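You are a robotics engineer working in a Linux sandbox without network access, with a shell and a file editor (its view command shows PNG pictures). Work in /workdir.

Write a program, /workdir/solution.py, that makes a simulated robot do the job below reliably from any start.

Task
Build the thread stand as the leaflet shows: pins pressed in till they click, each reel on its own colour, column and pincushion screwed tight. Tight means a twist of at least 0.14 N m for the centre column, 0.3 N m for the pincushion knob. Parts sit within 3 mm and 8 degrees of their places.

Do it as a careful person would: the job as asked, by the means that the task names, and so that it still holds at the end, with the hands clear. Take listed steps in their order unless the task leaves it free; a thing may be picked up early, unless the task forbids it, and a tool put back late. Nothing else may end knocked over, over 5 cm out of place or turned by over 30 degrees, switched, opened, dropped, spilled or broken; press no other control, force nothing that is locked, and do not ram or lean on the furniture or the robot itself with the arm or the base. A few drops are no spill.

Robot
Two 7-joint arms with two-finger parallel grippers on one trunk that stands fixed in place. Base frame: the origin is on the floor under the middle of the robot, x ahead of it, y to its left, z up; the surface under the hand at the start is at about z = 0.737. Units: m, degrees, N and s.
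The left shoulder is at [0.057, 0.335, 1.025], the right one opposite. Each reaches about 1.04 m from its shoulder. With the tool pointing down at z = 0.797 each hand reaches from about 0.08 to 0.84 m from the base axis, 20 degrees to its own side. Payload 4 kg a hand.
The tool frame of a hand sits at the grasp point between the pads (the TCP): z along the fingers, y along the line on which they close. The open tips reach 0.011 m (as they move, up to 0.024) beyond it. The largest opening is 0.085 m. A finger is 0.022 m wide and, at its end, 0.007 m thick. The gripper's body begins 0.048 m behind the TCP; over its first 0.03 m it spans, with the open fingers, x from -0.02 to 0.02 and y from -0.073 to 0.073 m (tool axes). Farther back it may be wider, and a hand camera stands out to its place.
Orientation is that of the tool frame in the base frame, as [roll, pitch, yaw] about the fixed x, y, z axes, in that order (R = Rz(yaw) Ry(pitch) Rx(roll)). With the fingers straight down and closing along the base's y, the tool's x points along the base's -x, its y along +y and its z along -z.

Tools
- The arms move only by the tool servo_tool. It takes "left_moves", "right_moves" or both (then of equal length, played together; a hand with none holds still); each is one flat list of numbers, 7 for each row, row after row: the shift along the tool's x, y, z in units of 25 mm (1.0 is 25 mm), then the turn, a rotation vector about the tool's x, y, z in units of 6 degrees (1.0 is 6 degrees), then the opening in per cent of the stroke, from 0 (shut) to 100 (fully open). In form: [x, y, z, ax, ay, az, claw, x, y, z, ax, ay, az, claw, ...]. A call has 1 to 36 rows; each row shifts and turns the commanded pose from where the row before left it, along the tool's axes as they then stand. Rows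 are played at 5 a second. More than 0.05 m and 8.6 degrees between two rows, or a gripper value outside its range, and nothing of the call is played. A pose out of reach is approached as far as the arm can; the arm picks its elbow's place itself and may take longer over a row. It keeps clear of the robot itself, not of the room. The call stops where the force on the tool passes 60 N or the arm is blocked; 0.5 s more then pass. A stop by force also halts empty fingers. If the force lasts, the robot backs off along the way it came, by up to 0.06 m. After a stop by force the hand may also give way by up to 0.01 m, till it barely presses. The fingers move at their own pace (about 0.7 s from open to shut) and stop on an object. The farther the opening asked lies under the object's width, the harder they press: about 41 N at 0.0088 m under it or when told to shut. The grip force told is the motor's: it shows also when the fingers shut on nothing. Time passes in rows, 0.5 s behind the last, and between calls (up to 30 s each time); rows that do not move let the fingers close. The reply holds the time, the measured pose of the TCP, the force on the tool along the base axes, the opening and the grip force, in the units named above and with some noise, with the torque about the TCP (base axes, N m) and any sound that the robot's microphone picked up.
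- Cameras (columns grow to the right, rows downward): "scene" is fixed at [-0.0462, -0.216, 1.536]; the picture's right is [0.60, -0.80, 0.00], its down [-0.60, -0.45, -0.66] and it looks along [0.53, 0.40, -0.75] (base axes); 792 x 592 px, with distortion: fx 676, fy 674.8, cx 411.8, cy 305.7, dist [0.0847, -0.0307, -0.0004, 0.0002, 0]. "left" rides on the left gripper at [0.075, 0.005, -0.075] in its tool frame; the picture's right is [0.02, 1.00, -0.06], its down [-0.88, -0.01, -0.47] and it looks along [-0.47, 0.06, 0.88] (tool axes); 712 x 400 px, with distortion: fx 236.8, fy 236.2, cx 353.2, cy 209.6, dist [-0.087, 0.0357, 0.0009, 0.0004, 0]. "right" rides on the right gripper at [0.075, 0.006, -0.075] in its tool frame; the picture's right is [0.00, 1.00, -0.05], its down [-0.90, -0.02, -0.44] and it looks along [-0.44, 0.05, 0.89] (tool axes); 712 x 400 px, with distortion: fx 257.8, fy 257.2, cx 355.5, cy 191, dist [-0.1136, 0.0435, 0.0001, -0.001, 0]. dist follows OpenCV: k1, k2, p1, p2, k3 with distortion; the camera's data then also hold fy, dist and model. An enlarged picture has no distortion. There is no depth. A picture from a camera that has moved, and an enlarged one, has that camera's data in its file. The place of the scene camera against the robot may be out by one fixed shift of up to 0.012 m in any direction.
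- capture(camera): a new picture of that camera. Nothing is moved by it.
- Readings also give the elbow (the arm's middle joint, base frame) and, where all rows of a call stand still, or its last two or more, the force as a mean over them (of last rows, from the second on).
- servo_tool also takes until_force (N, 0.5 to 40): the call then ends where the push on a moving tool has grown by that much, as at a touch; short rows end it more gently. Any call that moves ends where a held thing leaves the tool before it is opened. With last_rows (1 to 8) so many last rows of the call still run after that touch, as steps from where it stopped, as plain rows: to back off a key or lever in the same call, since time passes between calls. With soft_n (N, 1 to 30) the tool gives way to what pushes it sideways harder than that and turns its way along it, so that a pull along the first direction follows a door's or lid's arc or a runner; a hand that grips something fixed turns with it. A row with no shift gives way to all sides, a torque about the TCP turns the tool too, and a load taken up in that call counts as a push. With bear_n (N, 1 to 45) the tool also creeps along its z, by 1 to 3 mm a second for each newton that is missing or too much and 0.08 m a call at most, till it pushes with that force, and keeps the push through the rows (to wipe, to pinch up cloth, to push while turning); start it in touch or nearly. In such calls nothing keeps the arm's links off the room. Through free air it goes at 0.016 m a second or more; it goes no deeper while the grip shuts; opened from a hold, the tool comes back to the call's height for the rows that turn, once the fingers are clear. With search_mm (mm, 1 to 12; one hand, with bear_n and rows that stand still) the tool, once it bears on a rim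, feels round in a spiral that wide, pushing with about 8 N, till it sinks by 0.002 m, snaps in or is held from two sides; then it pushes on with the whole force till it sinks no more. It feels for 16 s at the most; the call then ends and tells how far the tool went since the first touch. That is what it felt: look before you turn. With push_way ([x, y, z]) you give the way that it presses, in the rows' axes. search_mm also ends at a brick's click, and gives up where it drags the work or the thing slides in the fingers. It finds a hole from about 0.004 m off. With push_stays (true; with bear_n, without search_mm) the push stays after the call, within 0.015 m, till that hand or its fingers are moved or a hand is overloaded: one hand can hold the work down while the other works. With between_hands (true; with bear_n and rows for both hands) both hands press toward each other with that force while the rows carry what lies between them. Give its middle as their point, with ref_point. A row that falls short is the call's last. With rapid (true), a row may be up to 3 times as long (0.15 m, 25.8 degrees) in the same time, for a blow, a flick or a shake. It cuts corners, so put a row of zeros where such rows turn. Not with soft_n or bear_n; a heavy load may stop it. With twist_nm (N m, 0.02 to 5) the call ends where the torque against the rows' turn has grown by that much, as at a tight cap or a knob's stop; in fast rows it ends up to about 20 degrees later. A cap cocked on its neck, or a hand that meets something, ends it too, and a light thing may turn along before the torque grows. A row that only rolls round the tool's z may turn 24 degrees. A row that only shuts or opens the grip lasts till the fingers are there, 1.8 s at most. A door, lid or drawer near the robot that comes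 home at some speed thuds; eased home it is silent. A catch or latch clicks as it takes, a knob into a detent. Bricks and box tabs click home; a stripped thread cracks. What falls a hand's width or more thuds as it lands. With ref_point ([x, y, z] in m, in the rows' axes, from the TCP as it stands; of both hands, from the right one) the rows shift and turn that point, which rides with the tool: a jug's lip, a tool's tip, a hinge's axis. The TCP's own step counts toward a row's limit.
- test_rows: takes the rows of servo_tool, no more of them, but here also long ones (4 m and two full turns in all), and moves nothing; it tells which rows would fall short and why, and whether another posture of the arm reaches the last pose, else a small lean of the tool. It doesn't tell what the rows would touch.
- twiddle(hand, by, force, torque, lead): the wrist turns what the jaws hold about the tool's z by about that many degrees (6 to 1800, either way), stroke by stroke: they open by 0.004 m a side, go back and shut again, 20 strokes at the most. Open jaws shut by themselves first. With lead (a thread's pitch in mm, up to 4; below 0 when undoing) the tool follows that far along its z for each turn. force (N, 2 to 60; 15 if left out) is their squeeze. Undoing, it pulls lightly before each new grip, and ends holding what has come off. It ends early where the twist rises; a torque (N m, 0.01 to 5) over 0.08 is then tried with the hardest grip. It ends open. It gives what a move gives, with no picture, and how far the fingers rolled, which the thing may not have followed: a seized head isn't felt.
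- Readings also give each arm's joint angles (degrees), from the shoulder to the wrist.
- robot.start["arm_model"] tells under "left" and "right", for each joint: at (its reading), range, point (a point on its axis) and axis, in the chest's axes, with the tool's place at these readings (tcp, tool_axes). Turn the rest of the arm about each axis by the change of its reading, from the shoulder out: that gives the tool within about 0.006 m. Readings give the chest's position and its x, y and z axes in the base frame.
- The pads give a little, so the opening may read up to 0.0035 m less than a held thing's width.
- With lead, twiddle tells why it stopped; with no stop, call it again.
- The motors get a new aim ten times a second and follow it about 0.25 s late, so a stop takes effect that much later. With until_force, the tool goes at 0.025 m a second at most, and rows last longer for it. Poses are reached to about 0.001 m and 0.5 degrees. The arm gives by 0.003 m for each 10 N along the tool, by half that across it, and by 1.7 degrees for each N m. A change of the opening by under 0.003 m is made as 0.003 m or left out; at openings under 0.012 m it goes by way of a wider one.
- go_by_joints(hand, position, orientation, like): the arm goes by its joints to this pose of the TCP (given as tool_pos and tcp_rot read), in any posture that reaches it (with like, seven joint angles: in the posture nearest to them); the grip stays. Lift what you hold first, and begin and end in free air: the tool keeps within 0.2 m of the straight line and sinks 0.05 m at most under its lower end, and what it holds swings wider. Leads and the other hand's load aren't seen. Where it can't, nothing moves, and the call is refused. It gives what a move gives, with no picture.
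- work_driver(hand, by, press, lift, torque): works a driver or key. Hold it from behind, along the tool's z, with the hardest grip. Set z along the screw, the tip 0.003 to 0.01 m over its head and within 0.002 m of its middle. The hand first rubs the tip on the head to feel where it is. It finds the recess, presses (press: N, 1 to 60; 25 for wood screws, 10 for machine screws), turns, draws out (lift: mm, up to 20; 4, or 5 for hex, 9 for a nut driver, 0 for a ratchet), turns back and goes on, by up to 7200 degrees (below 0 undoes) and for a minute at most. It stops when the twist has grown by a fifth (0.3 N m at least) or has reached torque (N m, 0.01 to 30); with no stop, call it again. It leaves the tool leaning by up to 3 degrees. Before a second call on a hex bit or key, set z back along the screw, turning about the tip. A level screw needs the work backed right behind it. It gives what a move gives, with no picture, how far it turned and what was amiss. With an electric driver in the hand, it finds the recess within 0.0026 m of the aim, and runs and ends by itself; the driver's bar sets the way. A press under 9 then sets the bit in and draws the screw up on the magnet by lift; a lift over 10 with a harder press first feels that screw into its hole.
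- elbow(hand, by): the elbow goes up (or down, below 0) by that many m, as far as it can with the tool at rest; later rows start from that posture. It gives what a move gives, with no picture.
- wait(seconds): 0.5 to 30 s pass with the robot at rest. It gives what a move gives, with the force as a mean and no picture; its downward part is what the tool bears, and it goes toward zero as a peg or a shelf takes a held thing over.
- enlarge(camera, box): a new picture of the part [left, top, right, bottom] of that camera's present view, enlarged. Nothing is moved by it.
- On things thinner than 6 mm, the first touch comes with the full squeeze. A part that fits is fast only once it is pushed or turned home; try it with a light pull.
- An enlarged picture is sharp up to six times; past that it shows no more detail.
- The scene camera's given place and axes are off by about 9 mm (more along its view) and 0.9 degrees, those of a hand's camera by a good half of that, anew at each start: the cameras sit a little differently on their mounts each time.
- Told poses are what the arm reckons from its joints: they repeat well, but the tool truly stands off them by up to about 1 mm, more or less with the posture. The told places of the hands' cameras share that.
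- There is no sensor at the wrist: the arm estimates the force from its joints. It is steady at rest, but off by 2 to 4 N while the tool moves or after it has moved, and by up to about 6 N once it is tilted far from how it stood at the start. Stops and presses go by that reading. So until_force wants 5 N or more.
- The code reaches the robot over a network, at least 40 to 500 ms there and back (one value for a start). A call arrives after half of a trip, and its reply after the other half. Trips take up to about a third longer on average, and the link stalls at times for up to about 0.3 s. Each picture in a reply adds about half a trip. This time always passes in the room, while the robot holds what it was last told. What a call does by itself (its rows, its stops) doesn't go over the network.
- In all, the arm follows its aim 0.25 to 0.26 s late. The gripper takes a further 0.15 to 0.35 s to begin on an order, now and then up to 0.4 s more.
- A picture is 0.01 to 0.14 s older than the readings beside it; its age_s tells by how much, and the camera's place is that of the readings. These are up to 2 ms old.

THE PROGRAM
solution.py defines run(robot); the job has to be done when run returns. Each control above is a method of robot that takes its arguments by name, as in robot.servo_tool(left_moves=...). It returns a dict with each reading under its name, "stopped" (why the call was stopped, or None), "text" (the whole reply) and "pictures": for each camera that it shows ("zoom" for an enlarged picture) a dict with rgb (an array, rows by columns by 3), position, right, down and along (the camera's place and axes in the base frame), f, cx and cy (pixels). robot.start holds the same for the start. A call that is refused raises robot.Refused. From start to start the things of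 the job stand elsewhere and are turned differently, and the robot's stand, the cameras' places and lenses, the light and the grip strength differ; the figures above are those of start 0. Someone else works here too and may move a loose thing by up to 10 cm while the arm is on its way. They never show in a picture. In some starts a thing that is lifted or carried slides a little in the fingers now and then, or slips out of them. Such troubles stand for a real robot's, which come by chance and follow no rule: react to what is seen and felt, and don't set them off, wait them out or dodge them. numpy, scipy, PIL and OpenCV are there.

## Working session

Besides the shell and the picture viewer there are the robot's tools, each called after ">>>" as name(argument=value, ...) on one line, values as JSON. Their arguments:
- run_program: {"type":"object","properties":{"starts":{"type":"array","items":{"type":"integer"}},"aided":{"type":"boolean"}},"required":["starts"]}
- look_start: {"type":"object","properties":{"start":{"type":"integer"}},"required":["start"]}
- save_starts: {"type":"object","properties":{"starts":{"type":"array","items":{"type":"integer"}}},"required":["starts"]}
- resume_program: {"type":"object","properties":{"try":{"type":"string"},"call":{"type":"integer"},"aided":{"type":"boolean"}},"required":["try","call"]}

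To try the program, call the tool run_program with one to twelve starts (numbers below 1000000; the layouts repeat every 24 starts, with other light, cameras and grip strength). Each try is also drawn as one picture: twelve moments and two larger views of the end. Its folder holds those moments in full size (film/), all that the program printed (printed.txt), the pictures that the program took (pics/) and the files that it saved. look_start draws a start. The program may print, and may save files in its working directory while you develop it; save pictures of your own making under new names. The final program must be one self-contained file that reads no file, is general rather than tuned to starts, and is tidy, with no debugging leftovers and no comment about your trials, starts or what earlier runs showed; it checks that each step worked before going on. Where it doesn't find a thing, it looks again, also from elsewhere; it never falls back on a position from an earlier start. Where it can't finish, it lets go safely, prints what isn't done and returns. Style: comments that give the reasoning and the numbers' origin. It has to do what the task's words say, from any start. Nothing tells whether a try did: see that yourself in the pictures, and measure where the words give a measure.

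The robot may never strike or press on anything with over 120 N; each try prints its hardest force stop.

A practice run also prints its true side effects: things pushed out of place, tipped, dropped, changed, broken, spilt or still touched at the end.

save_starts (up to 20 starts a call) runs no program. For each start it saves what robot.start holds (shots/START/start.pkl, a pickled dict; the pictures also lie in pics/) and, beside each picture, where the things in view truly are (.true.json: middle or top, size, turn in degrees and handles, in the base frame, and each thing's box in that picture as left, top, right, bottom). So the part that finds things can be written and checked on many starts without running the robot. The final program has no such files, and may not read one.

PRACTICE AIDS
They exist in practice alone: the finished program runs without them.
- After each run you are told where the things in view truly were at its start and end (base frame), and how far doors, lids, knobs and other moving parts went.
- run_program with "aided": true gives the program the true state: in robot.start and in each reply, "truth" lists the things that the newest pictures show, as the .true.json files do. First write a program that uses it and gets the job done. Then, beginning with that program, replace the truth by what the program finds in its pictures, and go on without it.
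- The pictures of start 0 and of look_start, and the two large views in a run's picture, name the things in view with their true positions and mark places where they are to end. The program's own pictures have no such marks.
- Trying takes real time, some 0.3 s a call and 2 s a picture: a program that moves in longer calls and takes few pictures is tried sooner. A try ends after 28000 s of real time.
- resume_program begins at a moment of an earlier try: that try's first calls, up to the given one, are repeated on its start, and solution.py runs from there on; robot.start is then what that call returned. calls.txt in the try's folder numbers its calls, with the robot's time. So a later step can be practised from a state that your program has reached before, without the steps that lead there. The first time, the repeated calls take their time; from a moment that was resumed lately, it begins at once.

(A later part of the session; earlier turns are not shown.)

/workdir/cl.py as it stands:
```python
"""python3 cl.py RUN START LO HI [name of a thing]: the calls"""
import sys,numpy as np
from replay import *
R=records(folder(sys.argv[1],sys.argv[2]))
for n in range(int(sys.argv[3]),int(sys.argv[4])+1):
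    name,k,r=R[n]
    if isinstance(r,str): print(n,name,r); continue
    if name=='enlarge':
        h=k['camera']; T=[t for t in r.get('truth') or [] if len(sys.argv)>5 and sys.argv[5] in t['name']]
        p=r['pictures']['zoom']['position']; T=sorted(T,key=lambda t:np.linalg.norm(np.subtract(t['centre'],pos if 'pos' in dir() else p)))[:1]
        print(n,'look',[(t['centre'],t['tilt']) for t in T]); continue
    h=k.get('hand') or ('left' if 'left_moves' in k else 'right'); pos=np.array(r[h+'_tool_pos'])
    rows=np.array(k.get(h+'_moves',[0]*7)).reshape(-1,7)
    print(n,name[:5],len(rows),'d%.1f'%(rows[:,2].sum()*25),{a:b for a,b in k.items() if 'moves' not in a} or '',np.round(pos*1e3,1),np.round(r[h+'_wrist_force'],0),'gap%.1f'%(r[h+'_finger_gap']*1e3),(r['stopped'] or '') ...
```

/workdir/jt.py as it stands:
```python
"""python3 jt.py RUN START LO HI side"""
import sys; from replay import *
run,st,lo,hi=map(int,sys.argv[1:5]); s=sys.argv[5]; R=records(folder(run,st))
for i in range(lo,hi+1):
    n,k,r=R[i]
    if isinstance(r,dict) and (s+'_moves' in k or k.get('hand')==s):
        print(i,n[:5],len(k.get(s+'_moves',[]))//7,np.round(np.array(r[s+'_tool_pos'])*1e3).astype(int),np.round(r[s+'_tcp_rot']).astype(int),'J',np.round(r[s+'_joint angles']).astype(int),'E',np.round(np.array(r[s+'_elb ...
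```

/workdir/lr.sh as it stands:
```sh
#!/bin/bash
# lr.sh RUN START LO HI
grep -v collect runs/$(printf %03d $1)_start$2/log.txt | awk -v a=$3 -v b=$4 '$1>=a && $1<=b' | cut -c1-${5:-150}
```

```bash
cd /workdir && cat src/h_job.py | head -420
```

```text
# ---------------------------------------------------------------- the assembly

# `upright` is the hand's pitch at which the part, so gripped, stands upright.
Grip = namedtuple("Grip", "part width position yaw pitch upright arm cost", defaults=(None, 0))
PITCHES = (-42, 68)     # as far as the wrist bends and the camera clears the table
PLAY = 0.005        # between the open pads and the part, each side
LEAD = 0.00125      # both studs have an M8 thread
TIGHT = {COLUMN: 0.14, CUSHION: 0.3}    # N m, as the task asks

# The leaflet's order: each step is a shape and the number of its seat.
STEPS = [(COLUMN, 0), *[(PIN, k) for k in range(6)], *[(REEL, k) for k in range(6)],
         (TIER, 0), *[(BOBBIN, k) for k in range(5)], (CUSHION, 0)]


def room(obstacles, position, yaw, pitch, gap):
    """How far the hand stays from the obstacles at that pose."""
    close = obstacles[np.linalg.norm(obstacles - position, axis=1) < (0.4 if pitch else 0.2)]
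    return box_distance((close - position) @ tool_axes(yaw, pitch), [*finger_boxes(gap), *BODY_BOXES])


def slanted_position(part, yaw, pitch, lowest):
    """The TCP for slanted pads that bear on the part's waist, their low corner at height `lowest`."""
    waist = part.place(part.shape.waist * UP)
    rise, slant, side = waist[2] - lowest, np.radians(abs(pitch)), -np.sign(pitch)
    # The level line through the waist crosses the 22 mm wide pad between these two marks.
    ends = rise * np.tan(slant), max(-rise / np.tan(slant), rise * np.tan(slant) - 0.022 / np.cos(slant))
    corner = at_height(waist - side * heading(yaw) * np.mean(ends), lowest)
    return corner - tool_axes(yaw, pitch) @ [side * 0.011, 0, tip_reach(part.width)]


def ways_to_grip(part):
    """Yields each way of taking the part."""
    tips, width = part.place(part.shape.tips * UP), part.width
    if part.tilt < 10:
        for yaw in range(0, 360, 10):
            for off in (0, -6, 6):      # mm off the pads' middle, for a part that stands against something
                position = tips + tip_reach(width) * part.axis + off * MM * heading(yaw)
                yield Grip(part, width, position, yaw, 0, 0, cost=abs(off))
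            for pitch in (-15, 15):     # for places too near the shoulder or too far from it
                yield Grip(part, width, slanted_position(part, yaw, pitch, tips[2]), yaw, pitch, pitch)
        return
    floor = part.skin[:, 2].min() + min(1.5 * MM, part.radius / 6)
    for end, side in itertools.product([part, part.reversed()][:1 + part.shape.reversible], (-1, 1)):
        yaw, aligned = bearing(-side * end.axis), side * end.tilt
        if end.tilt < 50:
            yield Grip(end, width, end.place(end.shape.tips * UP) + tip_reach(width) * end.axis, yaw, aligned, 0)
        lowest = max(floor, end.place(end.shape.waist * UP)[2] - np.clip(end.shape.waist - end.shape.tips, 0, 0.008))
        for pitch in (-35, -25, -12, 12, 30, 50, 60):
            position = slanted_position(end, yaw, pitch, floor if abs(end.tilt - 90) < 10 else lowest)
            yield Grip(end, width, position, yaw, pitch, pitch - aligned)
    if abs(part.tilt - 90) < 15 and part.height < WIDEST - 2 * PLAY:    # by its ends, if it has rolled against something
        for side in (-90, 90):
            position = at_height(part.middle, floor + tip_reach(part.height))
            yield Grip(part, part.height, position, bearing(part.axis) + side, 0, 180)


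def is_on(part, seat):
    """Whether the part is in the seat's hole or on its pin, if only part way."""
    return apart(part.foot, seat.foot) < 0.005 and part.foot[2] < seat.foot[2] + seat.shape.mouth + MM


class Job(Bench):
    """The leaflet's steps."""

    # ---- taking a part

    def best_grip(self, part, seat, keep=None):
        """The roomiest way to take the part; rather one that serves for fitting it, and rather `keep`."""
        obstacles = [self.obstacles(but=part), self.mat.surroundings()]
        if part.skin[:, 2].min() < self.mat.middle[2] - 0.004 and not 10 <= part.tilt < 50:
            ground = self.mat.ground(0.004).reshape(-1, 3)
            obstacles.append(ground[abs(self.mat.outside(ground)) < Mat.MARGIN] - MM * UP)
        obstacles = np.vstack(obstacles)
        fitters, grips = self.fitters(seat), []
        for grip in ways_to_grip(part):
            pose = position, yaw, pitch = grip.position, grip.yaw, grip.pitch
            arms = [arm for arm in self.arms if self.can_go(arm, *pose)]
            free = room(obstacles, *pose, grip.width + 2 * PLAY) if arms else 0
            for arm in arms if free > -MM else []:
                # All drawbacks are weighed as so many mm of room.
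                regrips = int(grip.upright != 0 or arm not in fitters) + 2 * (not PITCHES[0] < grip.upright < PITCHES[1])
                swing = abs(arm.unwound(yaw, position) - arm.unwound(seat_bearing(seat, self.base, arm), seat.foot))
                cost = (grip.cost - min(free, 0.012) / MM + 7 * regrips + swing / 200 + abs(pitch) / 20
                        + 6 * (PITCHES[0] < grip.upright < -20) + 2 * apart(position, arm.shoulder))
                if keep and arm is keep.arm and abs(wrap(yaw - keep.yaw)) < 8:
                    cost -= 2
                grips.append(grip._replace(arm=arm, cost=cost))
        return min(grips, key=lambda grip: grip.cost, default=None)

    def at_ease(self, arm, place, margin):
        """Whether the arm can work straight down at that place and so far round it."""
        return all(self.can_go(arm, place + shift, bearing(place - arm.shoulder), 0) for shift in margin * spokes(4))

    def fitters(self, seat):
        """The arms that reach the seat with ease; else the nearer one."""
        place = at_height(seat.foot, self.base.foot[2] + 0.09)
        return ([arm for arm in self.arms if self.at_ease(arm, place, 0)]
                or [min(self.arms, key=lambda arm: apart(arm.shoulder, place))])

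    def inspect(self, part, grip):
        """Measures the part from three places over it. It may have been moved since it was last seen."""
        arm, axes, views = grip.arm, tool_axes(grip.yaw), []
        self.make_way(arm)
        obstacles = self.obstacles()
        for back, aside, up in ((0.06, 0.03, 0.06), (0.03, -0.04, 0.05), (0, 0, 0.03)):
            position = grip.position + axes @ [-back, aside, -up]
            while room(obstacles, position, grip.yaw, grip.pitch, 0.06) < 0.017:
                position += 0.005 * UP
            self.travel(arm, position, grip.yaw, grip.pitch, 0.06)
            views.append(arm.look(part.middle, 0.018 + max(part.radius, 0.3 * part.height)))
        others = self.near(part)
        found, merit = settle(nudge(part, views, square(0.012), others), views, 0.0025, (3, 3, 3, 5, 5, 5, 0.3), others)
        if np.radians(found.tilt) * max(found.height, 2 * found.radius) < 1.3 * MM:     # no more than the fit's error
            found = fit(found.moved(turn=np.cross(found.axis, UP)), views, MM, (1, 1, 1, 0, 0, 1, 0), others)
        log("inspect", found, merit, found.foot - part.foot, [score(found, [v], others) for v in views])
        if merit < 1.4 * part.sure:
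            self.doubted.append(part)
        if min(merit, 1.4 * score(found, views[-1:], others)) < part.sure:
            raise Failure(f"the {part.name} is not where it was")
        self.replace(part, found)
        return found

    def take(self, seat):
        """Picks up a part for the seat, so that it can be fitted. Returns the arm that has it."""
        for _ in range(6):
            parts = [part for part in self.loose if part.shape is seat.shape and part.colour == seat.colour]
            parts = [part for part in parts if is_on(part, seat)] or parts
            if not parts:
                raise Failure(f"no {seat.name} is to be seen")
            choices = [(part, grip) for part in parts if (grip := self.best_grip(part, seat))]
            if choices:     # one that has fallen on the base is in the way, so it comes first
                part, grip = min(choices, key=lambda choice: (
                    apart(choice[0].middle, self.base.foot) > self.base.radius, choice[1].cost))
                part = self.inspect(part, grip)
            else:
                self.doubted += parts
            if not choices or not (grip := self.best_grip(part, seat, keep=grip)):
                raise Failure(f"no hand can get at the {seat.name}")
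            arm = grip.arm
            self.grasp(part, grip)
            if is_on(part, seat):       # it may be fast already, and would lift the whole stand
                return arm
            arm.move(arm.aim + 0.03 * UP, stride=0.008)
            if grip.upright != 0 or arm not in self.fitters(seat):
                self.set_aside(arm, seat)
            elif self.measure_load(arm) and part.shape is not PIN:      # a pin would hardly stay standing
                arm.go(arm.aim + (part.skin[:, 2].min() - arm.held.skin[:, 2].min()) * UP, stride=0.002, until_force=6)
                self.loose.append(part)
                self.let_go(arm)
            else:
                return arm
        raise Failure(f"the {seat.name} could not be gripped well")

    def grasp(self, part, grip):
        arm, opening = grip.arm, grip.width + 2 * PLAY
        log("pick", arm.side, grip.cost, grip.yaw, grip.pitch, grip.upright)
        self.make_way(arm)
        self.travel(arm, at_height(grip.position, part.skin[:, 2].max() + 0.045), grip.yaw, grip.pitch, opening)
        arm.open_to(opening)
        if not arm.go(grip.position + 0.004 * UP, stride=0.005, until_force=8):
            raise Failure(f"the fingers met something on their way to the {part.name}")
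        arm.go(grip.position, stride=0.002, until_force=7)
        arm.open_to(0)
        log("  gap", arm.gap - grip.width, (arm.position - grip.position), arm.stopped[:20])
        if not -3.5 * MM < arm.gap - grip.width < 2 * MM:
            arm.open_to(max(arm.gap + 2 * PLAY, opening))
            raise Failure(f"the fingers did not get the {part.name}")
        arm.hold(grip.part)
        if not arm.holds_by_ends:       # the pads centre the part between them and turn it parallel to themselves
            waist = arm.load.place(part.shape.waist * UP)
            squared = Rotation.align_vectors([arm.load.axis * [1, 0, 1]], [arm.load.axis])[0].as_matrix()
            arm.load = arm.load.carried(waist, np.eye(3), waist * [1, 0, 1], squared)
        arm.gripped = arm.load
        self.replace(part, None)

    def measure_load(self, arm):
        """Measures how the part sits in the fingers. True if it has slid or swung between the pads."""
        held = arm.gripped.carried(0, np.eye(3), arm.position, arm.axes)
        views = [arm.look(held.middle - 0.005 * UP, 0.018 + max(held.radius, 0.3 * held.height))]
        kept, kept_score = settle(held, views, 0.0015, (1, 1, 0, 0.1, 0.1, 2, 0), frame=arm.axes)
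        # It may slide down till the pads hold only its top. Of poses that look alike, that is the likeliest.
        aside, down = np.mgrid[-4:5, -2:int(min(held.height, 0.035) / MM)].reshape(2, -1, 1) * MM
        shifts = aside * np.cross(arm.axes[:, 1], UP) - down * UP
        waist, fits = held.place(held.shape.waist * UP), []
        for angle in np.radians(np.arange(-27, 28, 3)):
            swung = held.carried(waist, np.eye(3), waist, Rotation.from_rotvec(angle * arm.axes[:, 1]).as_matrix())
            merits = support(swung, views, shifts, min(MM, held.radius / 6)) - (12 * abs(aside) + 2 * abs(down))[:, 0]
            swung = swung.moved(shifts[merits.argmax()])
            fits.append((*settle(swung, views, 0.0015, (0.1, 1, 2, 0.1, 0.5, 2, 0), frame=arm.axes), abs(angle)))
        slid, slid_score, _ = max(fits, key=lambda hit: hit[1] - 0.3 * hit[2])
        # One picture tells depth and tilt poorly, so they stay as gripped unless the part has clearly moved.
        moved = kept_score < slid_score - 0.13 or abs((kept.foot - held.foot) @ arm.axes[:, 0]) > 1.3 * MM
        log("  load" + " SLID" * int(moved), (kept.foot - held.foot) @ arm.axes, [kept_score, slid_score], (slid.foot - held.foot) @ arm.axes, np.degrees(np.cross(held.axis, slid.axis) @ arm.axes[:, 1]))
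        if max(kept_score, slid_score) < 0.2 and held.shape is not PIN:     # a pin hardly shows against its rack
            raise Failure(f"the {held.name} sits askew in the fingers")
        arm.hold(slid if moved and slid_score > kept_score else kept)
        return moved

    def set_aside(self, arm, seat):
        """Puts the held part on a free spot of the mat, for a better grip or for the other hand."""
        part = arm.held
        reach = part.radius if arm.can_stand_load else max(part.radius, part.height / 2)
        obstacles = np.vstack([self.obstacles(), self.mat.surroundings()])
        spots = self.mat.ground(0.03).reshape(-1, 3)
        takers, over, choices = self.fitters(seat), (part.shape.tips + tip_reach(0)) * UP, []
        for spot in spots[self.mat.outside(spots) < -0.025 - reach]:
            clear = np.linalg.norm((obstacles - spot)[:, :2], axis=1).min() - reach
            if clear > 0.015 and any(self.at_ease(other, spot + over, 0.02) for other in takers):
                for yaw in range(0, 360, 30):
                    swing = abs(arm.unwound(yaw, spot) - arm.attitude()[0])
                    choices.append((apart(spot, part.foot) - 6 * min(clear, 0.05) + swing / 2000, spot, yaw))
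        for _, spot, yaw in sorted(choices, key=lambda choice: choice[0]):
            pose = position, yaw, pitch = arm.resting_pose(spot, yaw)
            if self.can_go(arm, *pose) and room(obstacles, *pose, arm.gap + 0.02) > 0.012:
                log("aside", position, yaw, pitch)
                self.travel(arm, position + 0.03 * UP, yaw, pitch)
                with suppress(Failure):
                    self.measure_load(arm)
                position, yaw, pitch = arm.resting_pose(spot, yaw)
                if arm.go(position + 0.012 * UP, yaw, pitch, stride=0.005, until_force=8):
                    arm.go(position, stride=0.002, until_force=6)
                self.loose.append(arm.held.moved((self.mat.middle[2] - arm.held.skin[:, 2].min()) * UP))
                return self.let_go(arm)
        raise Failure(f"there is no room to put the {part.name} down")

    def let_go(self, arm):
        """Opens a little, as there may be little room, and rises clear of the part."""
        part, arm.load = arm.held, None
        arm.open_to(max(part.width, arm.gap, 0.007) + 0.007)     # below 12 mm the jaws go by way of a wider opening
        arm.move(at_height(arm.aim, part.skin[:, 2].max() + 0.05), stride=0.015)

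    # ---- fitting it

    def seat(self, shape, k):
        """The k-th part of that shape as it is to sit in the finished stand."""
        if shape is BOBBIN:
            tier = self.fitted(TIER)
            return Part(shape, tier.place(np.r_[PEGS[k], 8] * MM), self.base.scale)
        height = {COLUMN: 24, PIN: 24 - 12, REEL: 24, TIER: 24 + 85, CUSHION: 24 + 85 + 28}[shape]
        foot = self.base.place(np.r_[HOLES[k] if shape in (PIN, REEL) else (0, 0), height] * MM)
        return Part(shape, foot, self.base.scale, self.base.axes, COLOURS[k] if shape is REEL else None)

    def sight_stand(self, arm, shape, *newcomer):
        """Measures, from where the hand is now, the base or the tier that bears the seats of that shape."""
        bearer = self.fitted(TIER) if shape in (BOBBIN, CUSHION) else self.base
        views = [arm.look(bearer.middle, bearer.radius)]
        self.remeasure(bearer, views, *newcomer)
        return views

    def seat_yaw(self, arm, seat):
        """The yaw with the most room at the seat. The tier must also have a peg in line with the red ring."""
        now, period = arm.attitude()[0], seat.shape.period
        yaws = now + seat.turn - arm.held.turn + np.arange(0, 360, period) if period else np.arange(0, 360, 5)
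        obstacles = np.vstack([self.obstacles(), self.mat.surroundings()])
        obstacles = obstacles[(obstacles[:, 2] > seat.foot[2] + 0.003)
                              & (np.linalg.norm((obstacles - seat.foot)[:, :2], axis=1) > 0.006)]

        def cost(yaw):
            pose = arm.carry_pose(seat.foot, yaw)
            return (100 * (not self.can_go(arm, *pose)) - min(room(obstacles, *pose, seat.width + 0.008), 0.01) / MM
                    + abs(wrap(yaw - seat_bearing(seat, self.base, arm))) / 30)

        return min(yaws, key=cost)

    def touch_off(self, arm, spot, yaw):
        """A picture puts the held pin's tip on a line of sight; touching the base tells where on that line."""
        arm.go(*arm.carry_pose(spot + 0.02 * UP, yaw), until_force=8)
        arm.go(*arm.carry_pose(spot - 0.02 * UP, yaw), stride=0.002, until_force=6)
        pin = arm.held
        sight = pin.foot - arm.position - arm.axes @ arm.mount
        tip = pin.foot + sight * (spot[2] - pin.foot[2]) / sight[2]
        pads = arm.position + arm.axes @ arm.gripped.place(PIN.waist * UP)
        log("  touch", tip - pin.foot, np.degrees(np.linalg.norm(np.cross(pin.axis, unit(pads - tip)))))
        arm.hold(pin.moved(tip - pin.foot, np.cross(pin.axis, unit(pads - tip))))
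        arm.move(arm.aim + 0.02 * UP)

    def offer(self, arm, shape, k):
        """Brings the held part close over its seat. Returns the seat as measured."""
        seat, arm.heard = self.seat(shape, k), ""
        yaw, mouth = self.seat_yaw(arm, seat), shape.mouth * seat.scale * UP
        # From a little behind and above, the camera sees the seat past the held part.
        self.travel(arm, *arm.carry_pose(seat.foot + mouth + 0.03 * UP - 0.8 * seat.radius * heading(yaw), yaw))
        moved = self.measure_load(arm)
        views = self.sight_stand(arm, shape, arm.held)
        seat = self.seat(shape, k)
        if shape is PIN and moved:
            self.touch_off(arm, seat.foot + mouth - 0.01 * heading(yaw), yaw)
        if shape is TIER:
            yaw += wrap(seat.turn - arm.held.turn, TIER.period)
        if shape in (TIER, CUSHION):    # the stud's top is far over the base, so it is measured itself
            column = self.fitted(COLUMN)
            guess = column.moved(at_height(self.fitted(TIER).foot - column.foot, 0)) if shape is CUSHION else column
            found = fit(guess, views, 0.0015, (1, 1, 0, 0, 0, 0, 0), [*self.near(column), arm.held])
            log("  stud", found.foot - guess.foot)
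            seat = seat.moved(at_height(found.foot - seat.foot, 0))
        # The arm ignores steps under 1 mm, so its landing error is worked off on the way down.
        for over in (0.014, 0.008, 0.004):
            if not arm.go(*arm.carry_pose(seat.foot + mouth + over * UP, yaw), stride=0.005, until_force=9):
                raise Failure(f"the {seat.name} met something over its seat")
        return seat

    def put_on(self, arm, shape, k):
        """Lowers the held part into its hole or over its pin, as far as it goes freely. Returns the seat."""
        for _ in range(3):
            seat = self.seat(shape, k)
            if is_on(arm.held, seat):
                seat = seat.moved(at_height(arm.held.foot - seat.foot, 0))
            else:
                seat = self.offer(arm, shape, k)
            yaw = arm.attitude()[0] + (wrap(seat.turn - arm.held.turn, shape.period) if shape.period else 0)
            arm.go(*arm.carry_pose(seat.foot + 0.5 * MM * UP, yaw), stride=0.002, until_force=6)
            log("  down", arm.held.foot - seat.foot, arm.stopped[:20], arm.heard)
            if arm.held.foot[2] - seat.foot[2] > shape.rest:
                # It bears on the rim, where a pin catches even if it is only 0.3 mm off.
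                arm.play([(arm.aim, arm.aim_axes)] * 3, bear_n=10 if shape is PIN else 8, search_mm=3)
                arm.follow(1.0)
                log("  feel", arm.held.foot - seat.foot, arm.stopped[29:80], arm.heard)
            if arm.held.foot[2] - seat.foot[2] <= shape.rest or "snap" in arm.heard:
                return seat
            arm.move(arm.aim + (seat.foot[2] + shape.mouth + 0.015 - arm.held.foot[2]) * UP, stride=0.008)
        raise Failure(f"the {seat.name} does not go on")

    def press_in(self, arm, seat):
        """Presses a pin down till it clicks: in the grip, and if it slides there, with the shut finger tips."""
        if "snap" not in arm.heard:
            arm.press(arm.position + seat.foot - arm.held.place(PIN.waist * UP), 34)
        self.let_go(arm)
        if "snap" in arm.heard:
            return
        home = seat.foot + (seat.height + tip_reach(0)) * UP
        arm.open_to(0)
        arm.move(home + PIN.mouth * UP, pitch=0)
        arm.go(home, stride=0.0015, until_force=5)
        for force in (42, 50, 56):      # a push fit may take 42 N; the arm stops at 60
            arm.press(home, force)
            if "snap" in arm.heard or arm.position[2] < home[2] + MM:   # the catch holds it 3.5 mm higher
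                return arm.move(arm.aim + 0.03 * UP)
        raise Failure("a pin did not click")

    def screw_on(self, arm, seat):
        """Runs the part down its thread and tightens it."""
        held, arm.load = arm.held, None
        start = held.foot + (held.shape.tips * held.scale + tip_reach(held.width)) * UP
        if np.linalg.norm(start - arm.position) > 0.003 or abs(arm.attitude()[1]) > 2:      # it has slid: grip anew
            arm.open_to(held.width + 4 * PLAY)
            arm.move(start, pitch=0, stride=0.005)
        depth, turns = held.foot[2] - seat.foot[2], 0.0
        pushes = itertools.cycle((9, 18, 2))    # a push keeps the base from turning, but uses up the pads' friction
        for _ in range(5 + int(depth / LEAD / 2)):
            reply = arm.call("twiddle", hand=arm.side, by=720, force=20, torque=0.3, lead=LEAD / MM)
            arm.follow(1.0)
            arm.opening = held.width + 2 * PLAY
            turns += abs(reply.get("fingers rolled", 720)) / 360
            log("  twiddle", arm.position - start, turns, reply["time"], arm.stopped, arm.heard)
            if arm.stopped and "twist" not in arm.stopped:
                break
            # If the twist has not risen long after it should have, the base may be turning along.
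            if (arm.stopped or turns > depth / LEAD + 2) and self.tighten(arm, TIGHT[seat.shape], next(pushes)):
                return arm.move(at_height(arm.aim, held.skin[:, 2].max() + 0.05), stride=0.015)
            arm.move(start - min(turns * LEAD, depth) * UP)     # the hand lags behind the lead
        raise Failure(f"the {seat.name} did not come tight")

    def tighten(self, arm, twist, push):
        """Turns on in small steps while it pushes down. True if that twist was passed."""
        opening = arm.opening
        arm.move(arm.aim, bearing(arm.aim - arm.shoulder))
        arm.open_to(0)
        slack, step = arm.torque[2], Rotation.from_euler("z", 1, degrees=True).as_matrix()
        seen = []
        for _ in range(18):     # the stop is stiff: a step adds up to 0.4 N m
            arm.play([(arm.aim, arm.aim_axes @ step)] * 3, bear_n=push, push_stays=True)
            seen.append(arm.torque[2] - slack)
            if arm.torque[2] - slack > twist + 0.25:
                break
        # The reading drifts by 0.15 N m as the arm moves; what lets off as the fingers open is good to 0.06.
        loaded = arm.torque[2]
        z = arm.position
        arm.open_to(opening)
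        arm.follow(1.0)
        log("  tighten", seen, loaded - arm.torque[2], arm.position - z, arm.heard)
        return loaded - arm.torque[2] > twist + 0.06

    def square_tier(self, within):
        """Turns the tier, which is still loose on its stud, till a peg is in line with the red ring."""
        arm = self.fitters(self.base)[0]
        for _ in range(7):
            error = wrap(self.base.turn - self.fitted(TIER).turn, TIER.period)
            log("  square", error)
            if abs(error) < within:
                return
            # Jaws that shut beside a peg or its bobbin draw it between them: 8 degrees are 5 mm.
            drawn = self.fitted(TIER).moved(turn=UP * np.radians(np.clip(error, -8, 8)))
            peg = max(drawn.place(np.c_[1.08 * PEGS, np.full(5, 12)] * MM), key=lambda at: apart(at, arm.shoulder))
            position = peg + tip_reach(0) * UP
            self.make_way(arm)
            self.travel(arm, position + 0.045 * UP, bearing(peg - drawn.foot), opening=0.038)
            if arm.go(position, stride=0.005, until_force=8):
                arm.open_to(0)
                arm.open_to(0.03)
            arm.move(position + 0.045 * UP, stride=0.015)
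            self.sight_stand(arm, BOBBIN)
        raise Failure("the tier does not stay in line with the red ring")

    def find_on_seat(self, seat, views):
        """The part as the views show it on its seat, home or part way; None if it is not there."""
        views, others = nearest_views(views, seat.middle), self.near(seat)
        heights = np.outer(np.arange(0, seat.shape.mouth, MM), UP)
        # It may lean by its play, but one view does not tell a lean from a height.
        tips = [np.zeros(3), *np.radians(3) * spokes(6 if len(views) > 1 else 0)]
        free = (0.3, 0.3, 2, *[2 * (len(views) > 1)] * 2, 3, 0)
        fits = [settle(nudge(seat.moved(turn=lean), views, heights, others), views, 0.002, free, others)
                for lean in tips]
        found, merit = max(fits, key=lambda hit: hit[1])
        log("  seated", found.foot - seat.foot, round(wrap(found.turn - seat.turn), 1), merit)
        return found if merit > 0.85 * seat.sure else None

    def attempt(self, shape, k):
        """Fetches a part, fits it and looks whether it sits in its place."""
        if shape in (BOBBIN, CUSHION):
            self.square_tier(2.5 if shape is CUSHION else 5)    # each bobbin may nudge it by a degree
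```

```bash
cd /workdir && sed -n 416,520p src/h_job.py; cat src/z_log.py
```

```text
    def attempt(self, shape, k):
        """Fetches a part, fits it and looks whether it sits in its place."""
        if shape in (BOBBIN, CUSHION):
            self.square_tier(2.5 if shape is CUSHION else 5)    # each bobbin may nudge it by a degree
        arm = self.take(self.seat(shape, k))
        seat = self.put_on(arm, shape, k)
        if shape in TIGHT:
            self.screw_on(arm, seat)
            views = self.look_round(arm)
            self.find_base(views)       # it turns along on the mat as the thread comes home
        else:
            if shape is PIN:
                self.press_in(arm, seat)
            else:
                self.let_go(arm)
            views = self.sight_stand(arm, shape, seat)
        if not self.accept(self.seat(shape, k), views):
            raise Failure(f"the {seat.name} is not in its place")

    def accept(self, seat, views):
        """Counts the part as fitted if the views show it home."""
        found = self.find_on_seat(seat, views)
        # A pin is seen almost end on, which tells little of its height; its click vouches for that.
        if not found or (seat.shape is not PIN and found.foot[2] - seat.foot[2] > 0.003):
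            return False
        self.built.append(seat.moved(turn=UP * np.radians(wrap(found.turn - seat.turn))))
        for arm in self.arms:
            arm.heard = ""
        return True

    def recover(self, shape, k):
        """After a mishap: gets the hands clear, puts down what is held and sees where everything is now."""
        for arm in self.arms:
            self.get_clear(arm, self.seat(shape, k))
            if arm.load:
                self.set_aside(arm, self.seat(shape, k))
        views = self.survey()
        self.find_base(views)
        seat = self.seat(shape, k)
        self.loose = [part for part in self.loose if not is_on(part, seat)]
        # What only has to sit there may be in its place already; all else is taken up again where it is.
        if shape in (REEL, TIER, BOBBIN) and self.accept(seat, views):
            self.find_loose(views)
        else:
            self.find_loose(views, shape, self.find_on_seat(seat, views))

    def get_clear(self, arm, seat):
        """Rises from wherever the hand was stopped. What is on its seat stays there."""
        if arm.load and is_on(arm.held, seat):
            arm.load = None
        if not arm.load:
            arm.open_to(max(arm.gap + 0.007, 0.014))
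        arm.go(arm.aim + 0.04 * UP, stride=0.01)

    def finish(self):
        """Works through the steps, and gives up at the tenth mishap in one of them."""
        mishaps, work = Counter(), self.attempt
        while len(self.built) < len(STEPS):
            step = STEPS[len(self.built)]
            try:
                log("STEP" if work == self.attempt else "RECOVER", step[0].name, step[1])
                work(*step)
                work = self.attempt
            except Failure as failure:
                log("TROUBLE", failure)
                mishaps[step] += 1
                if mishaps[step] == 10:
                    raise
                work = self.recover

    def withdraw(self):
        """Puts down whatever is still held, and takes the hands clear."""
        for arm in self.arms if self.base else []:
            with suppress(Failure):
                if arm.load:
                    self.get_clear(arm, self.seat(*STEPS[len(self.built)]))
                if arm.load:
                    self.set_aside(arm, self.base)
            with suppress(Failure):
                self.park(arm)


def seat_bearing(seat, base, arm):
    """Where the camera side should point at a seat: away from the column, else along the arm."""
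    return bearing(seat.foot - (base.foot if apart(seat.foot, base.foot) > 0.01 else arm.shoulder))


def run(robot):
    job = Job(robot)
    try:
        job.first_look()
        job.finish()
    except Failure as failure:
        left = Counter(shape.name for shape, _ in STEPS[len(job.built):])
        print(f"Not finished: {failure}. Still to be fitted:", ", ".join(f"{n} x {name}" for name, n in left.items()))
    job.withdraw()




_LOG = {}


def log(*items):
    def show(x):
        if isinstance(x, Part):
            return f"{x.name} {show(x.foot)} s{x.scale:.3f} tilt{x.tilt:.1f}"
        if isinstance(x, np.ndarray) and x.shape == (3,) and abs(x).max() < 1.5:
            return "(" + " ".join(f"{v * 1e3:.1f}" for v in x) + ")"
            return "[" + " ".join(show(v) for v in x) + "]"
        return f"{x:.3g}" if isinstance(x, (float, np.floating)) else str(x)
    line = " ".join(show(x) for x in items)
    if "robot" in _LOG:
        line = f"{_LOG['robot'].n} " + line
    print(line, file=_LOG.get("file"), flush=True)
```

```bash
cd /workdir && cat src/g_bench.py
```

```text
# ---------------------------------------------------------------- the bench: what is where

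RING_HUES = np.array([5, 25, 46, 120, 225, 276])
RACK = 0.018        # height of the rack that the pins come in
KIT = {TIER: 1, CUSHION: 1, COLUMN: 1, REEL: 6, BOBBIN: 5, PIN: 6}     # big ones first: they explain more edges


def hue(points, views, screens):
    """The hue of a surface, from those of its points that the views show."""
    seen = [np.zeros((1, 3))]
    for view in views:
        free = view.shows(points) & ~np.any([part.hides(points, view.eye) for part in screens], axis=0)
        seen.append(sample(view.smooth, view.project(points)[None])[0][free])
    return float(cv2.cvtColor(np.float32([[np.median(np.vstack(seen), 0)]]), cv2.COLOR_RGB2HSV)[0, 0, 0])


def tilted_poses(shape, scale, tilt):
    """The part tilted in every direction. It lies with its middle, or leans with its low edge, on the origin."""
    span = 1 if tilt == 0 else 180 if tilt == 90 and shape.reversible else 360
    poses = []
    for way in np.arange(0, span, 8 if shape.height > 0.05 else 20):
        pose = Part(shape, np.zeros(3), scale).moved(turn=heading(way + 90) * np.radians(tilt))
        lowest = min(pose.skin, key=lambda point: point[2])
        poses.append(pose.moved(-(lowest if tilt % 90 else at_height(pose.middle, lowest[2]))))
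    return poses


def leans(shape):
    """The tilts at which a part may lean on something, 7 mm apart at its far end; the flattest first."""
    step = np.degrees(0.007 / max(shape.height, 2 * shape.radius))
    slopes = np.arange(step, 85, step)[:10]
    return slopes if shape.height < 2 * shape.radius else 90 - slopes


class Bench:
    """Knows where everything stands, and moves the hands about without touching it."""

    def __init__(self, robot):
        self.arms = [Arm(robot, "left"), Arm(robot, "right")]
        self.mat = self.base = self.hues = None
        self.loose, self.built = [], []
        self.doubted = []       # parts that no close look has confirmed
        self.fixtures = np.zeros((0, 3))

    def first_look(self):
        """Finds the mat from high up, calibrates the cameras over it and takes stock."""
        z, views = 0.747, []        # the told height of the table, and the mat on it
        for yaw, pitch in ((-155, 15), (-90, -15)):
            for arm in self.arms:
                arm.move(np.array([0.44, 0.31 * arm.outward, z + 0.31]), yaw * arm.outward, pitch)
            views += [arm.look(arm.position + 0.3 * arm.axes[:, 2], 0.3) for arm in self.arms]
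        self.mat = Mat(views, z)
        views = self.survey()
        for arm in 2 * self.arms:   # more marks match the second time
            calibrate(arm, [view for view in views if view.arm is arm], z)
        self.find_base(views)
        self.mat = Mat(views, self.base.foot[2])
        self.find_loose(views)
        # What covers the mat and is no part is the pins' rack or the like.
        covered = self.mat.covered
        for part in [self.base, *self.loose]:
            if part.shape is not PIN:
                covered = covered[np.linalg.norm((covered - part.middle)[:, :2], axis=1) > part.radius + 0.01]
        self.fixtures = np.vstack([covered + height * UP for height in (RACK / 3, RACK)])

    def survey(self):
        """Each camera looks over its half of the mat from four sides, at various pitches."""
        views = []
        for arm in self.arms:
            self.make_way(arm)
            lefts = [0.40, 0.24, 0.08]
            for yaw, back, pitches in ((-180, -0.05, (10, 0, 15)), (-90, 0, (-10, 15, 0)),
                                       (0, 0.02, (0, 15, -5)), (90, 0, (15, 0, -10))):
                for left, pitch in zip(lefts, pitches):
                    position = self.mat.point(back, left * arm.outward, 0.215)
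                    ahead = bearing(position - arm.shoulder)
                    turn = ahead + np.clip(self.mat.turn + yaw * arm.outward - ahead, -150, 150)
                    if arm.reaches(position, turn, pitch):
                        self.travel(arm, position, turn, pitch, WIDEST)
                        views.append(arm.look(arm.position + arm.axes @ [0.03, 0, 0.21], 0.16))
                lefts.reverse()
        return views

    def look_round(self, arm):
        """Three views of the stand, from all round."""
        views = []
        for yaw in bearing(self.base.foot - arm.shoulder) + np.array([-110, 0, 110]):
            position = self.base.foot + 0.02 * heading(yaw) + 0.25 * UP
            while not arm.reaches(position, yaw):
                position += 0.1 * (self.park_place(arm) - position)
            self.travel(arm, position, yaw, opening=WIDEST)
            views.append(arm.look(self.base.foot + 0.06 * UP, 0.1))
        return views

    def find_base(self, views):
        """Finds the big disc with six rings, and which ring is the red one."""
        sizes = [self.base.scale] if self.base else (0.94, 1.0)
        discs = [Part(DISC, [0, 0, z], size) for size in sizes for z in ([0] if self.base else (-0.007, 0.007))]
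        guesses = [Part(BASE, disc.foot, disc.scale) for disc in scan(discs, views, self.mat.ground(0.006), 0.15)[:3]]
        free, found = (9, 9, 9, 0, 0, 3, 5), []
        if self.base:
            guesses = [self.base, *(self.base.moved(at_height(guess.foot - self.base.foot, 0)) for guess in guesses)]
            free = (9, 9, 0, 0, 0, 3, 0)
        for guess, reach in itertools.product(guesses, (0.003, 0.008)):
            near = nearest_views(views, guess.middle)
            base = settle(guess, near, reach, free, self.built_on(guess))[0]
            hues = [hue(base.place(([*hole, 24] + 18 * spokes(24)) * MM), views, [base, *self.built_on(base)])
                    for hole in HOLES]
            red = min(range(6), key=lambda k: abs(wrap(np.roll(hues, -k) - RING_HUES)).sum())
            base = base.moved(turn=UP * np.radians(60 * red))
            found.append((score(base, near, self.built_on(base)), base, np.roll(hues, -red)))
        merit, base, hues = max(found, key=lambda hit: hit[0], default=(0, None, None))
        log("base", base, base and base.turn, merit, hues)
        if merit < 0.3:
            raise Failure("the base is not to be seen")
        if not self.base:
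            self.hues = hues
        self.base, self.built = base, self.built_on(base)
        if tier := self.fitted(TIER):
            self.remeasure(tier, nearest_views(views, tier.middle))

    def built_on(self, base):
        """What has been built so far, were the base to stand there."""
        return [part.carried(self.base.foot, self.base.axes, base.foot, base.axes) for part in self.built]

    def fitted(self, shape):
        return next((part for part in self.built if part.shape is shape), None)

    def remeasure(self, bearer, views, *newcomer):
        """Brings the place and turn of the base or the tier up to date, with all that is on it."""
        body, others = bearer, [*self.near(bearer), *newcomer]
        if bearer.shape is TIER:
            bobbins = [part for part in self.built + list(newcomer)
                       if part.shape is BOBBIN and part.foot[2] < bearer.middle[2]]
            body = Part(laden_tier(len(bobbins)), bearer.foot, bearer.scale, bearer.axes)
            others = [part for part in others if part not in bobbins]
        found, merit = settle(nudge(body, views, square(0.015), others), views, 0.002, (3, 3, 0, 0, 0, 3, 0), others)
        log("  sight", found.foot - bearer.foot, wrap(found.turn - self.base.turn), merit)
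        if merit < bearer.shape.sure:
            raise Failure(f"the {bearer.name} is not where it was")
        self.base, *self.built = [part.carried(bearer.foot, bearer.axes, found.foot, found.axes)
                                  if part.foot[2] >= bearer.foot[2] else part for part in [self.base, *self.built]]

    def find_loose(self, views, in_work=None, begun=None):
        """Finds the parts that are still to go on: where they were, else upright, on their side or leaning."""
        before, self.loose = self.loose, [begun] if begun else []
        found = self.examine(before, views)
        for shape, tilt in [*itertools.product(KIT, [0]), *itertools.product(KIT, [90]),
                            *((shape, tilt) for shape in KIT for tilt in leans(shape))]:
            self.collect(found, 1)      # what is doubted has to wait till all its rivals are known
            if self.missing(shape):
                ground = self.ground(np.clip(shape.radius / 6, 0.002, 0.005), shape is in_work)
                hits = scan(tilted_poses(shape, self.base.scale, tilt), views, ground, 0.6 * shape.sure)
                found += self.examine(hits, views, self.missing(shape) + 12)
        self.collect(found, 0.3)        # even a faint likeness is worth a close look
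        reels = [part for part in self.loose if part.shape is REEL]
        thread = np.vstack([14.5 * spokes(16) + z * UP for z in (14, 22, 30)]) * MM
        hues = np.array([hue(reel.place(thread), views, [self.base, *self.built, *self.loose]) for reel in reels])
        for k, colour in zip(*linear_sum_assignment(wrap(hues[:, None] - self.hues) ** 2)):
            self.replace(reels[k], Part(REEL, reels[k].foot, reels[k].scale, reels[k].axes, COLOURS[colour]))

    def missing(self, shape):
        held = [arm.load for arm in self.arms if arm.load]
        return KIT[shape] - sum(part.shape is shape for part in self.built + self.loose + held)

    def ground(self, step, dropped):
        """A grid of points on what a part may rest on: table, mat and rack; if it was dropped, base and tier too."""
        grid = self.mat.ground(step)
        grid[KDTree(self.fixtures).query(grid + RACK * UP)[0] < 0.003, 2] += RACK
        for part, height in ((self.base, 24), (self.fitted(TIER), 8)):
            if part and dropped:
                on_it = np.linalg.norm((grid - part.foot)[..., :2], axis=-1) < part.radius
                grid[on_it, 2] = part.place(height * MM * UP)[2]
        return grid

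    def examine(self, hits, views, most=None):
        """Fits the hits that nothing known explains. Returns each with a measure of trust, over 1 if it is sure."""
        hits = [hit for hit in hits if not any(part.overlaps(hit) for part in [self.base, *self.built, *self.loose])]
        found = [settle(hit, nearest_views(views, hit.middle), 0.003, (3, 3, 3, 3, 3, 3, 0), self.near(hit))
                 for hit in hits[:most]]
        return [(part, merit / part.sure * 0.7 ** sum(map(part.matches, self.doubted))) for part, merit in found]

    def collect(self, found, least):
        """Adds the most trusted parts to the stock, as many as are missing."""
        for part, trust in sorted(found, key=lambda hit: -hit[1]):
            if trust > least and self.missing(part.shape) and not any(other.overlaps(part) for other in self.loose):
                log("collect", part, trust)
                self.loose.append(part)

    def replace(self, old, new):
        self.loose = [part for part in self.loose if part is not old] + ([new] if new else [])

    def near(self, part, but=None):
        """The other parts that may hide this one or be in the hand's way."""
        return [other for other in [self.base, *self.built, *self.loose]
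                if other not in (part, but) and apart(other.middle, part.middle) < 0.12 + other.radius]

    def obstacles(self, but=None):
        parts = [part for part in [self.base, *self.built, *self.loose] if part not in (None, but)]
        return np.vstack([self.fixtures, *(part.skin for part in parts)])

    def travel(self, arm, position, yaw, pitch=0.0, opening=None):
        """Goes up, across and down to the pose, no higher than is needed to clear everything."""
        if not arm.load:
            arm.untangle()
        before, after = arm.attitude()[:2], np.array([arm.unwound(yaw, position), pitch])
        boxes = [*finger_boxes(arm.gap), *finger_boxes(opening or arm.gap), *BODY_BOXES]
        if arm.load:
            boxes.append([arm.load.skin.min(0), arm.load.skin.max(0)])
        obstacles, z = self.obstacles(), max(arm.aim[2], position[2])
        # A loose part may have been moved into the way, so longer moves pass over the tallest.
        tallest = max([0.01, *(part.height for part in self.loose if apart(arm.aim, position) > 0.01)])
        for t in np.linspace(0, 1, 3 + int(apart(arm.aim, position) / 0.02 + abs(after - before).max() / 12)):
            axes, at = tool_axes(*(before + t * (after - before))), arm.aim + t * (position - arm.aim)
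            z = max(z, self.mat.middle[2] + tallest + 0.01 - (corners(np.array(boxes)) @ axes[2]).min())
            close = obstacles[np.linalg.norm((obstacles - at)[:, :2], axis=1) < 0.15 + 0.3 * apart(axes[:, 2], UP)]
            while box_distance((close - at_height(at, z)) @ axes, boxes) < 0.015:
                z += 0.01
        if z > arm.aim[2] + MM:
            arm.move(at_height(arm.aim, z), stride=0.025)
        arm.opening = opening or arm.opening
        arm.swing(at_height(position, z), yaw, pitch)
        if z > position[2] + MM:
            arm.move(position, stride=0.025)

    def park_place(self, arm):
        return np.array([0.44, arm.outward * max(0.335, 0.36 + arm.outward * self.mat.middle[1]),
                         self.mat.middle[2] + 0.28])

    def park(self, arm):
        if np.linalg.norm(arm.aim - self.park_place(arm)) > 0.02:
            self.travel(arm, self.park_place(arm), 0.0)

    def make_way(self, arm):
        self.park(self.other(arm))

    def other(self, arm):
        return self.arms[arm is self.arms[0]]

    def can_go(self, arm, position, yaw, pitch):
        """Whether the arm can work at that pose, and over it, while the other one is parked."""
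        wrist = position - arm.hand * tool_axes(yaw, pitch)[:, 2]
        return (min(apart(at, self.park_place(self.other(arm))) for at in (position, wrist)) > 0.26
                and all(arm.reaches(position + lift * UP, yaw, pitch) for lift in (0, 0.12)))
```

```bash
cd /workdir && ./lr.sh 30 20 730 1130 200
```

```text
730   gap -0.00131 (0.6 0.1 6.5) 
732   load (0.3 -0.4 -0.0) [0.501 0.502] (-0.0 -0.4 0.4) -0.154
736   load (0.2 -0.2 0.0) [0.497 0.504] (1.0 -0.1 -1.1) 0.516
737   sight (-0.6 -0.1 0.0) 0.0391 0.579
741 TROUBLE the bobbin slipped out of the fingers
741 RECOVER bobbin 4
821 base base (444.6 102.5 739.7) s0.987 tilt0.0 174 0.599 [10.8 26.5 46.8 116 221 292]
821   sight (0.2 -1.1 0.0) -15.1 0.594
821   seated (0.3 -0.2 0.0) -0.1 0.613
821 STEP pincushion 0
821   square 15.1
833   sight (0.8 -0.3 0.0) -6.71 0.585
833   square 6.71
839   sight (0.3 0.4 0.0) -1.57 0.575
839   square 1.57
851 inspect pincushion (302.8 -224.1 738.8) s0.993 tilt0.0 0.714 (0.3 -0.1 0.3) [0.768 0.733 0.642]
851 pick right -13.5 50 0 0
857   gap 0.000412 (0.5 0.2 0.4) 
859   load (-0.6 -0.3 -0.0) [0.603 0.62] (-0.2 -0.3 -0.6) -0.316
862   load (-0.8 0.3 0.0) [0.561 0.575] (-0.2 0.4 -0.9) -0.337
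863   sight (-0.2 0.5 0.0) -1.77 0.697
863   stud (-0.4 -0.0 0.0)
867   down (-0.1 0.8 9.1) stopped in row 8 (ri 
868   twiddle (-0.0 1.9 -1.5) 0.5 1.59e+03 the grip shut on nothing thud
868 TROUBLE the pincushion did not come tight
868 RECOVER pincushion 0
942 base base (444.5 102.5 739.7) s0.987 tilt0.0 174 0.609 [10.6 25.4 47.2 113 222 290]
942   sight (0.1 0.1 0.0) -1.48 0.625
942   seated (-0.2 0.2 7.0) -0.3 0.114
942 STEP pincushion 0
942   square 1.48
954 inspect pincushion (459.7 298.5 749.2) s0.992 tilt3.1 0.497 (0.1 1.7 -0.1) [0.602 0.439 0.45]
954 TROUBLE the pincushion is not where it was
954 RECOVER pincushion 0
1032 base base (444.6 102.5 739.7) s0.987 tilt0.0 174 0.607 [10.3 26.5 46.6 115 222 289]
1032   sight (-0.1 -0.1 0.0) -1.44 0.622
1032   seated (-0.0 -0.4 6.1) 0 0.125
1032 STEP pincushion 0
1032   square 1.44
1045 inspect pincushion (456.3 307.8 753.3) s0.985 tilt27.3 0.51 (0.6 -1.4 -2.0) [0.509 0.492 0.53]
1045 pick left -9.13 108 27.3 0
1055   gap 0.00147 (-0.4 0.2 0.4) 
1057   load SLID (0.0 0.1 -0.0) [0.332 0.479] (-7.3 -0.0 -2.5) -25.7
1070 inspect pincushion (456.2 305.8 753.1) s0.987 tilt19.4 0.531 (-0.1 -2.0 -0.3) [0.562 0.524 0.507]
1070 pick left -11.5 114 19.4 0
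1076   gap 0.00067 (0.1 -0.3 0.1) 
1078   load SLID (0.3 0.1 -0.0) [0.282 0.494] (-6.1 0.4 -2.6) -25.8
1090 inspect pincushion (456.4 304.1 752.4) s0.983 tilt12.5 0.54 (0.2 -1.8 -0.6) [0.607 0.529 0.484]
1090 pick left -11.8 121 12.5 0
1096   gap 0.00155 (-0.1 0.1 0.2) 
1098   load SLID (1.1 0.1 0.0) [0.255 0.443] (-2.5 -0.2 2.4) 0.639
1116 inspect pincushion (457.8 301.9 749.1) s0.992 tilt9.1 0.445 (1.3 -2.2 -3.3) [0.466 0.437 0.433]
1116 TROUBLE the pincushion is not where it was
1116 RECOVER pincushion 0
```

```bash
cd /workdir && python3 cl.py 30 20 855 870 | cut -c1-330; python3 jt.py 30 20 860 869 right | cut -c1-260; ls runs/030* | head -30; cat hv.py
```

```text
855 servo 13 d53.1 {'until_force': 8} [ 302.4 -224.3  769.4] [-2. -2.  2.] gap53.1  
856 servo 5 d4.2 {'until_force': 7} [ 303.3 -223.9  765.1] [-1. -2.  0.] gap53.1  
857 servo 2 d0.0  [ 303.3 -223.9  765.4] [-1. -2.  0.] gap43.9  
858 servo 6 d-30.0  [ 303.5 -224.   794.7] [-2.  0.  0.] gap43.9  
859 look []
860 servo 8 d-147.5  [ 303.  -223.9  943. ] [-1.  1. -0.] gap43.9  
861 servo 11 d0.1  [433.9  90.2 943.1] [-0. -1. -0.] gap43.9  
862 look []
863 look []
864 servo 7 d16.4 {'until_force': 9} [444.4 103.9 926.5] [-1. -2. -1.] gap43.9  
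865 servo 4 d6.1 {'until_force': 9} [445.1 103.2 921.2] [-0. -1. -1.] gap43.9  
866 servo 3 d4.4 {'until_force': 9} [445.1 104.3 916.6] [-0. -1. -1.] gap43.9  
867 servo 10 d14.5 {'until_force': 6} [445.2 104.6 910.6] [-2. -2.  1.] gap43.9 row 8 (right hand): the force on the tool changed by as much as was asked; the commanded pose now lies on the row's line, as far along as t 
868 twidd 1 d0.0 {'hand': 'right', 'by': 720, 'force': 20, 'torque': 0.3, 'lead': 1.25} [444.6 105.3 908.7] [-0. -1.  0.] gap0.0 ut on nothing thud
869 servo 2 d0.0  [ 439.7  444.4 1020. ] [ 1.  2. -0.] gap37.0  
870 servo 7 d-40.0  [ 439.3  444.3 1060.4] [-0.  3. -3.] gap37.0  
860 servo 8 [ 303 -224  943] [180   0  50] J [ 13   3 -11 125   1  52  25] E [  79 -331 1445] F [-1  1  0] 
861 servo 11 [434  90 943] [-180    0   50] J [ 41  40 -14  70  10  72  -5] E [ 267 -160 1349] F [ 0 -1  0] 
864 servo 7 [444 104 926] [-180    0   50] J [ 41  43 -14  67  10  71  -5] E [ 278 -146 1334] F [-1 -2 -1] 
865 servo 4 [445 103 921] [180   0  50] J [ 42  43 -14  67  10  71  -5] E [ 279 -143 1332] F [ 0 -1 -1] 
866 servo 3 [445 104 917] [180   0  50] J [ 42  44 -14  67  10  71  -5] E [ 280 -142 1330] F [ 0 -1 -1] 
867 servo 10 [445 105 911] [180   0  50] J [ 42  44 -14  67  10  70  -5] E [ 282 -140 1328] F [-2 -2  1] stopped in row 8 (right hand): the force on the tool changed by as much as was asked; the commanded pose now lies on the row's line, as far along as t
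868 twidd 0 [445 105 909] [-180    0   50] J [ 42  44 -14  68  10  70  -4] E [ 282 -140 1327] F [ 0 -1  0] the grip shut on nothing
runs/030_start10:
calls.txt
film
film.png
log.txt
pics
printed.txt
rec.pkl
solution.py

runs/030_start16:
calls.txt
film
film.png
log.txt
pics
printed.txt
rec.pkl
solution.py

runs/030_start17:
calls.txt
film
film.png
log.txt
pics
printed.txt
rec.pkl
solution.py

"""python3 hv.py RUN START LASTCALL: harvest only up to a call"""
import sys,replay,harvest
n=int(sys.argv[3]); old=replay.records
def records(d): return old(d)[:n+1]
class R(replay.Replay):
    def __init__(s,d): super().__init__(d); s.R=s.R[:n+1]
harvest.Replay=R
harvest.harvest(sys.argv[1],sys.argv[2])
```

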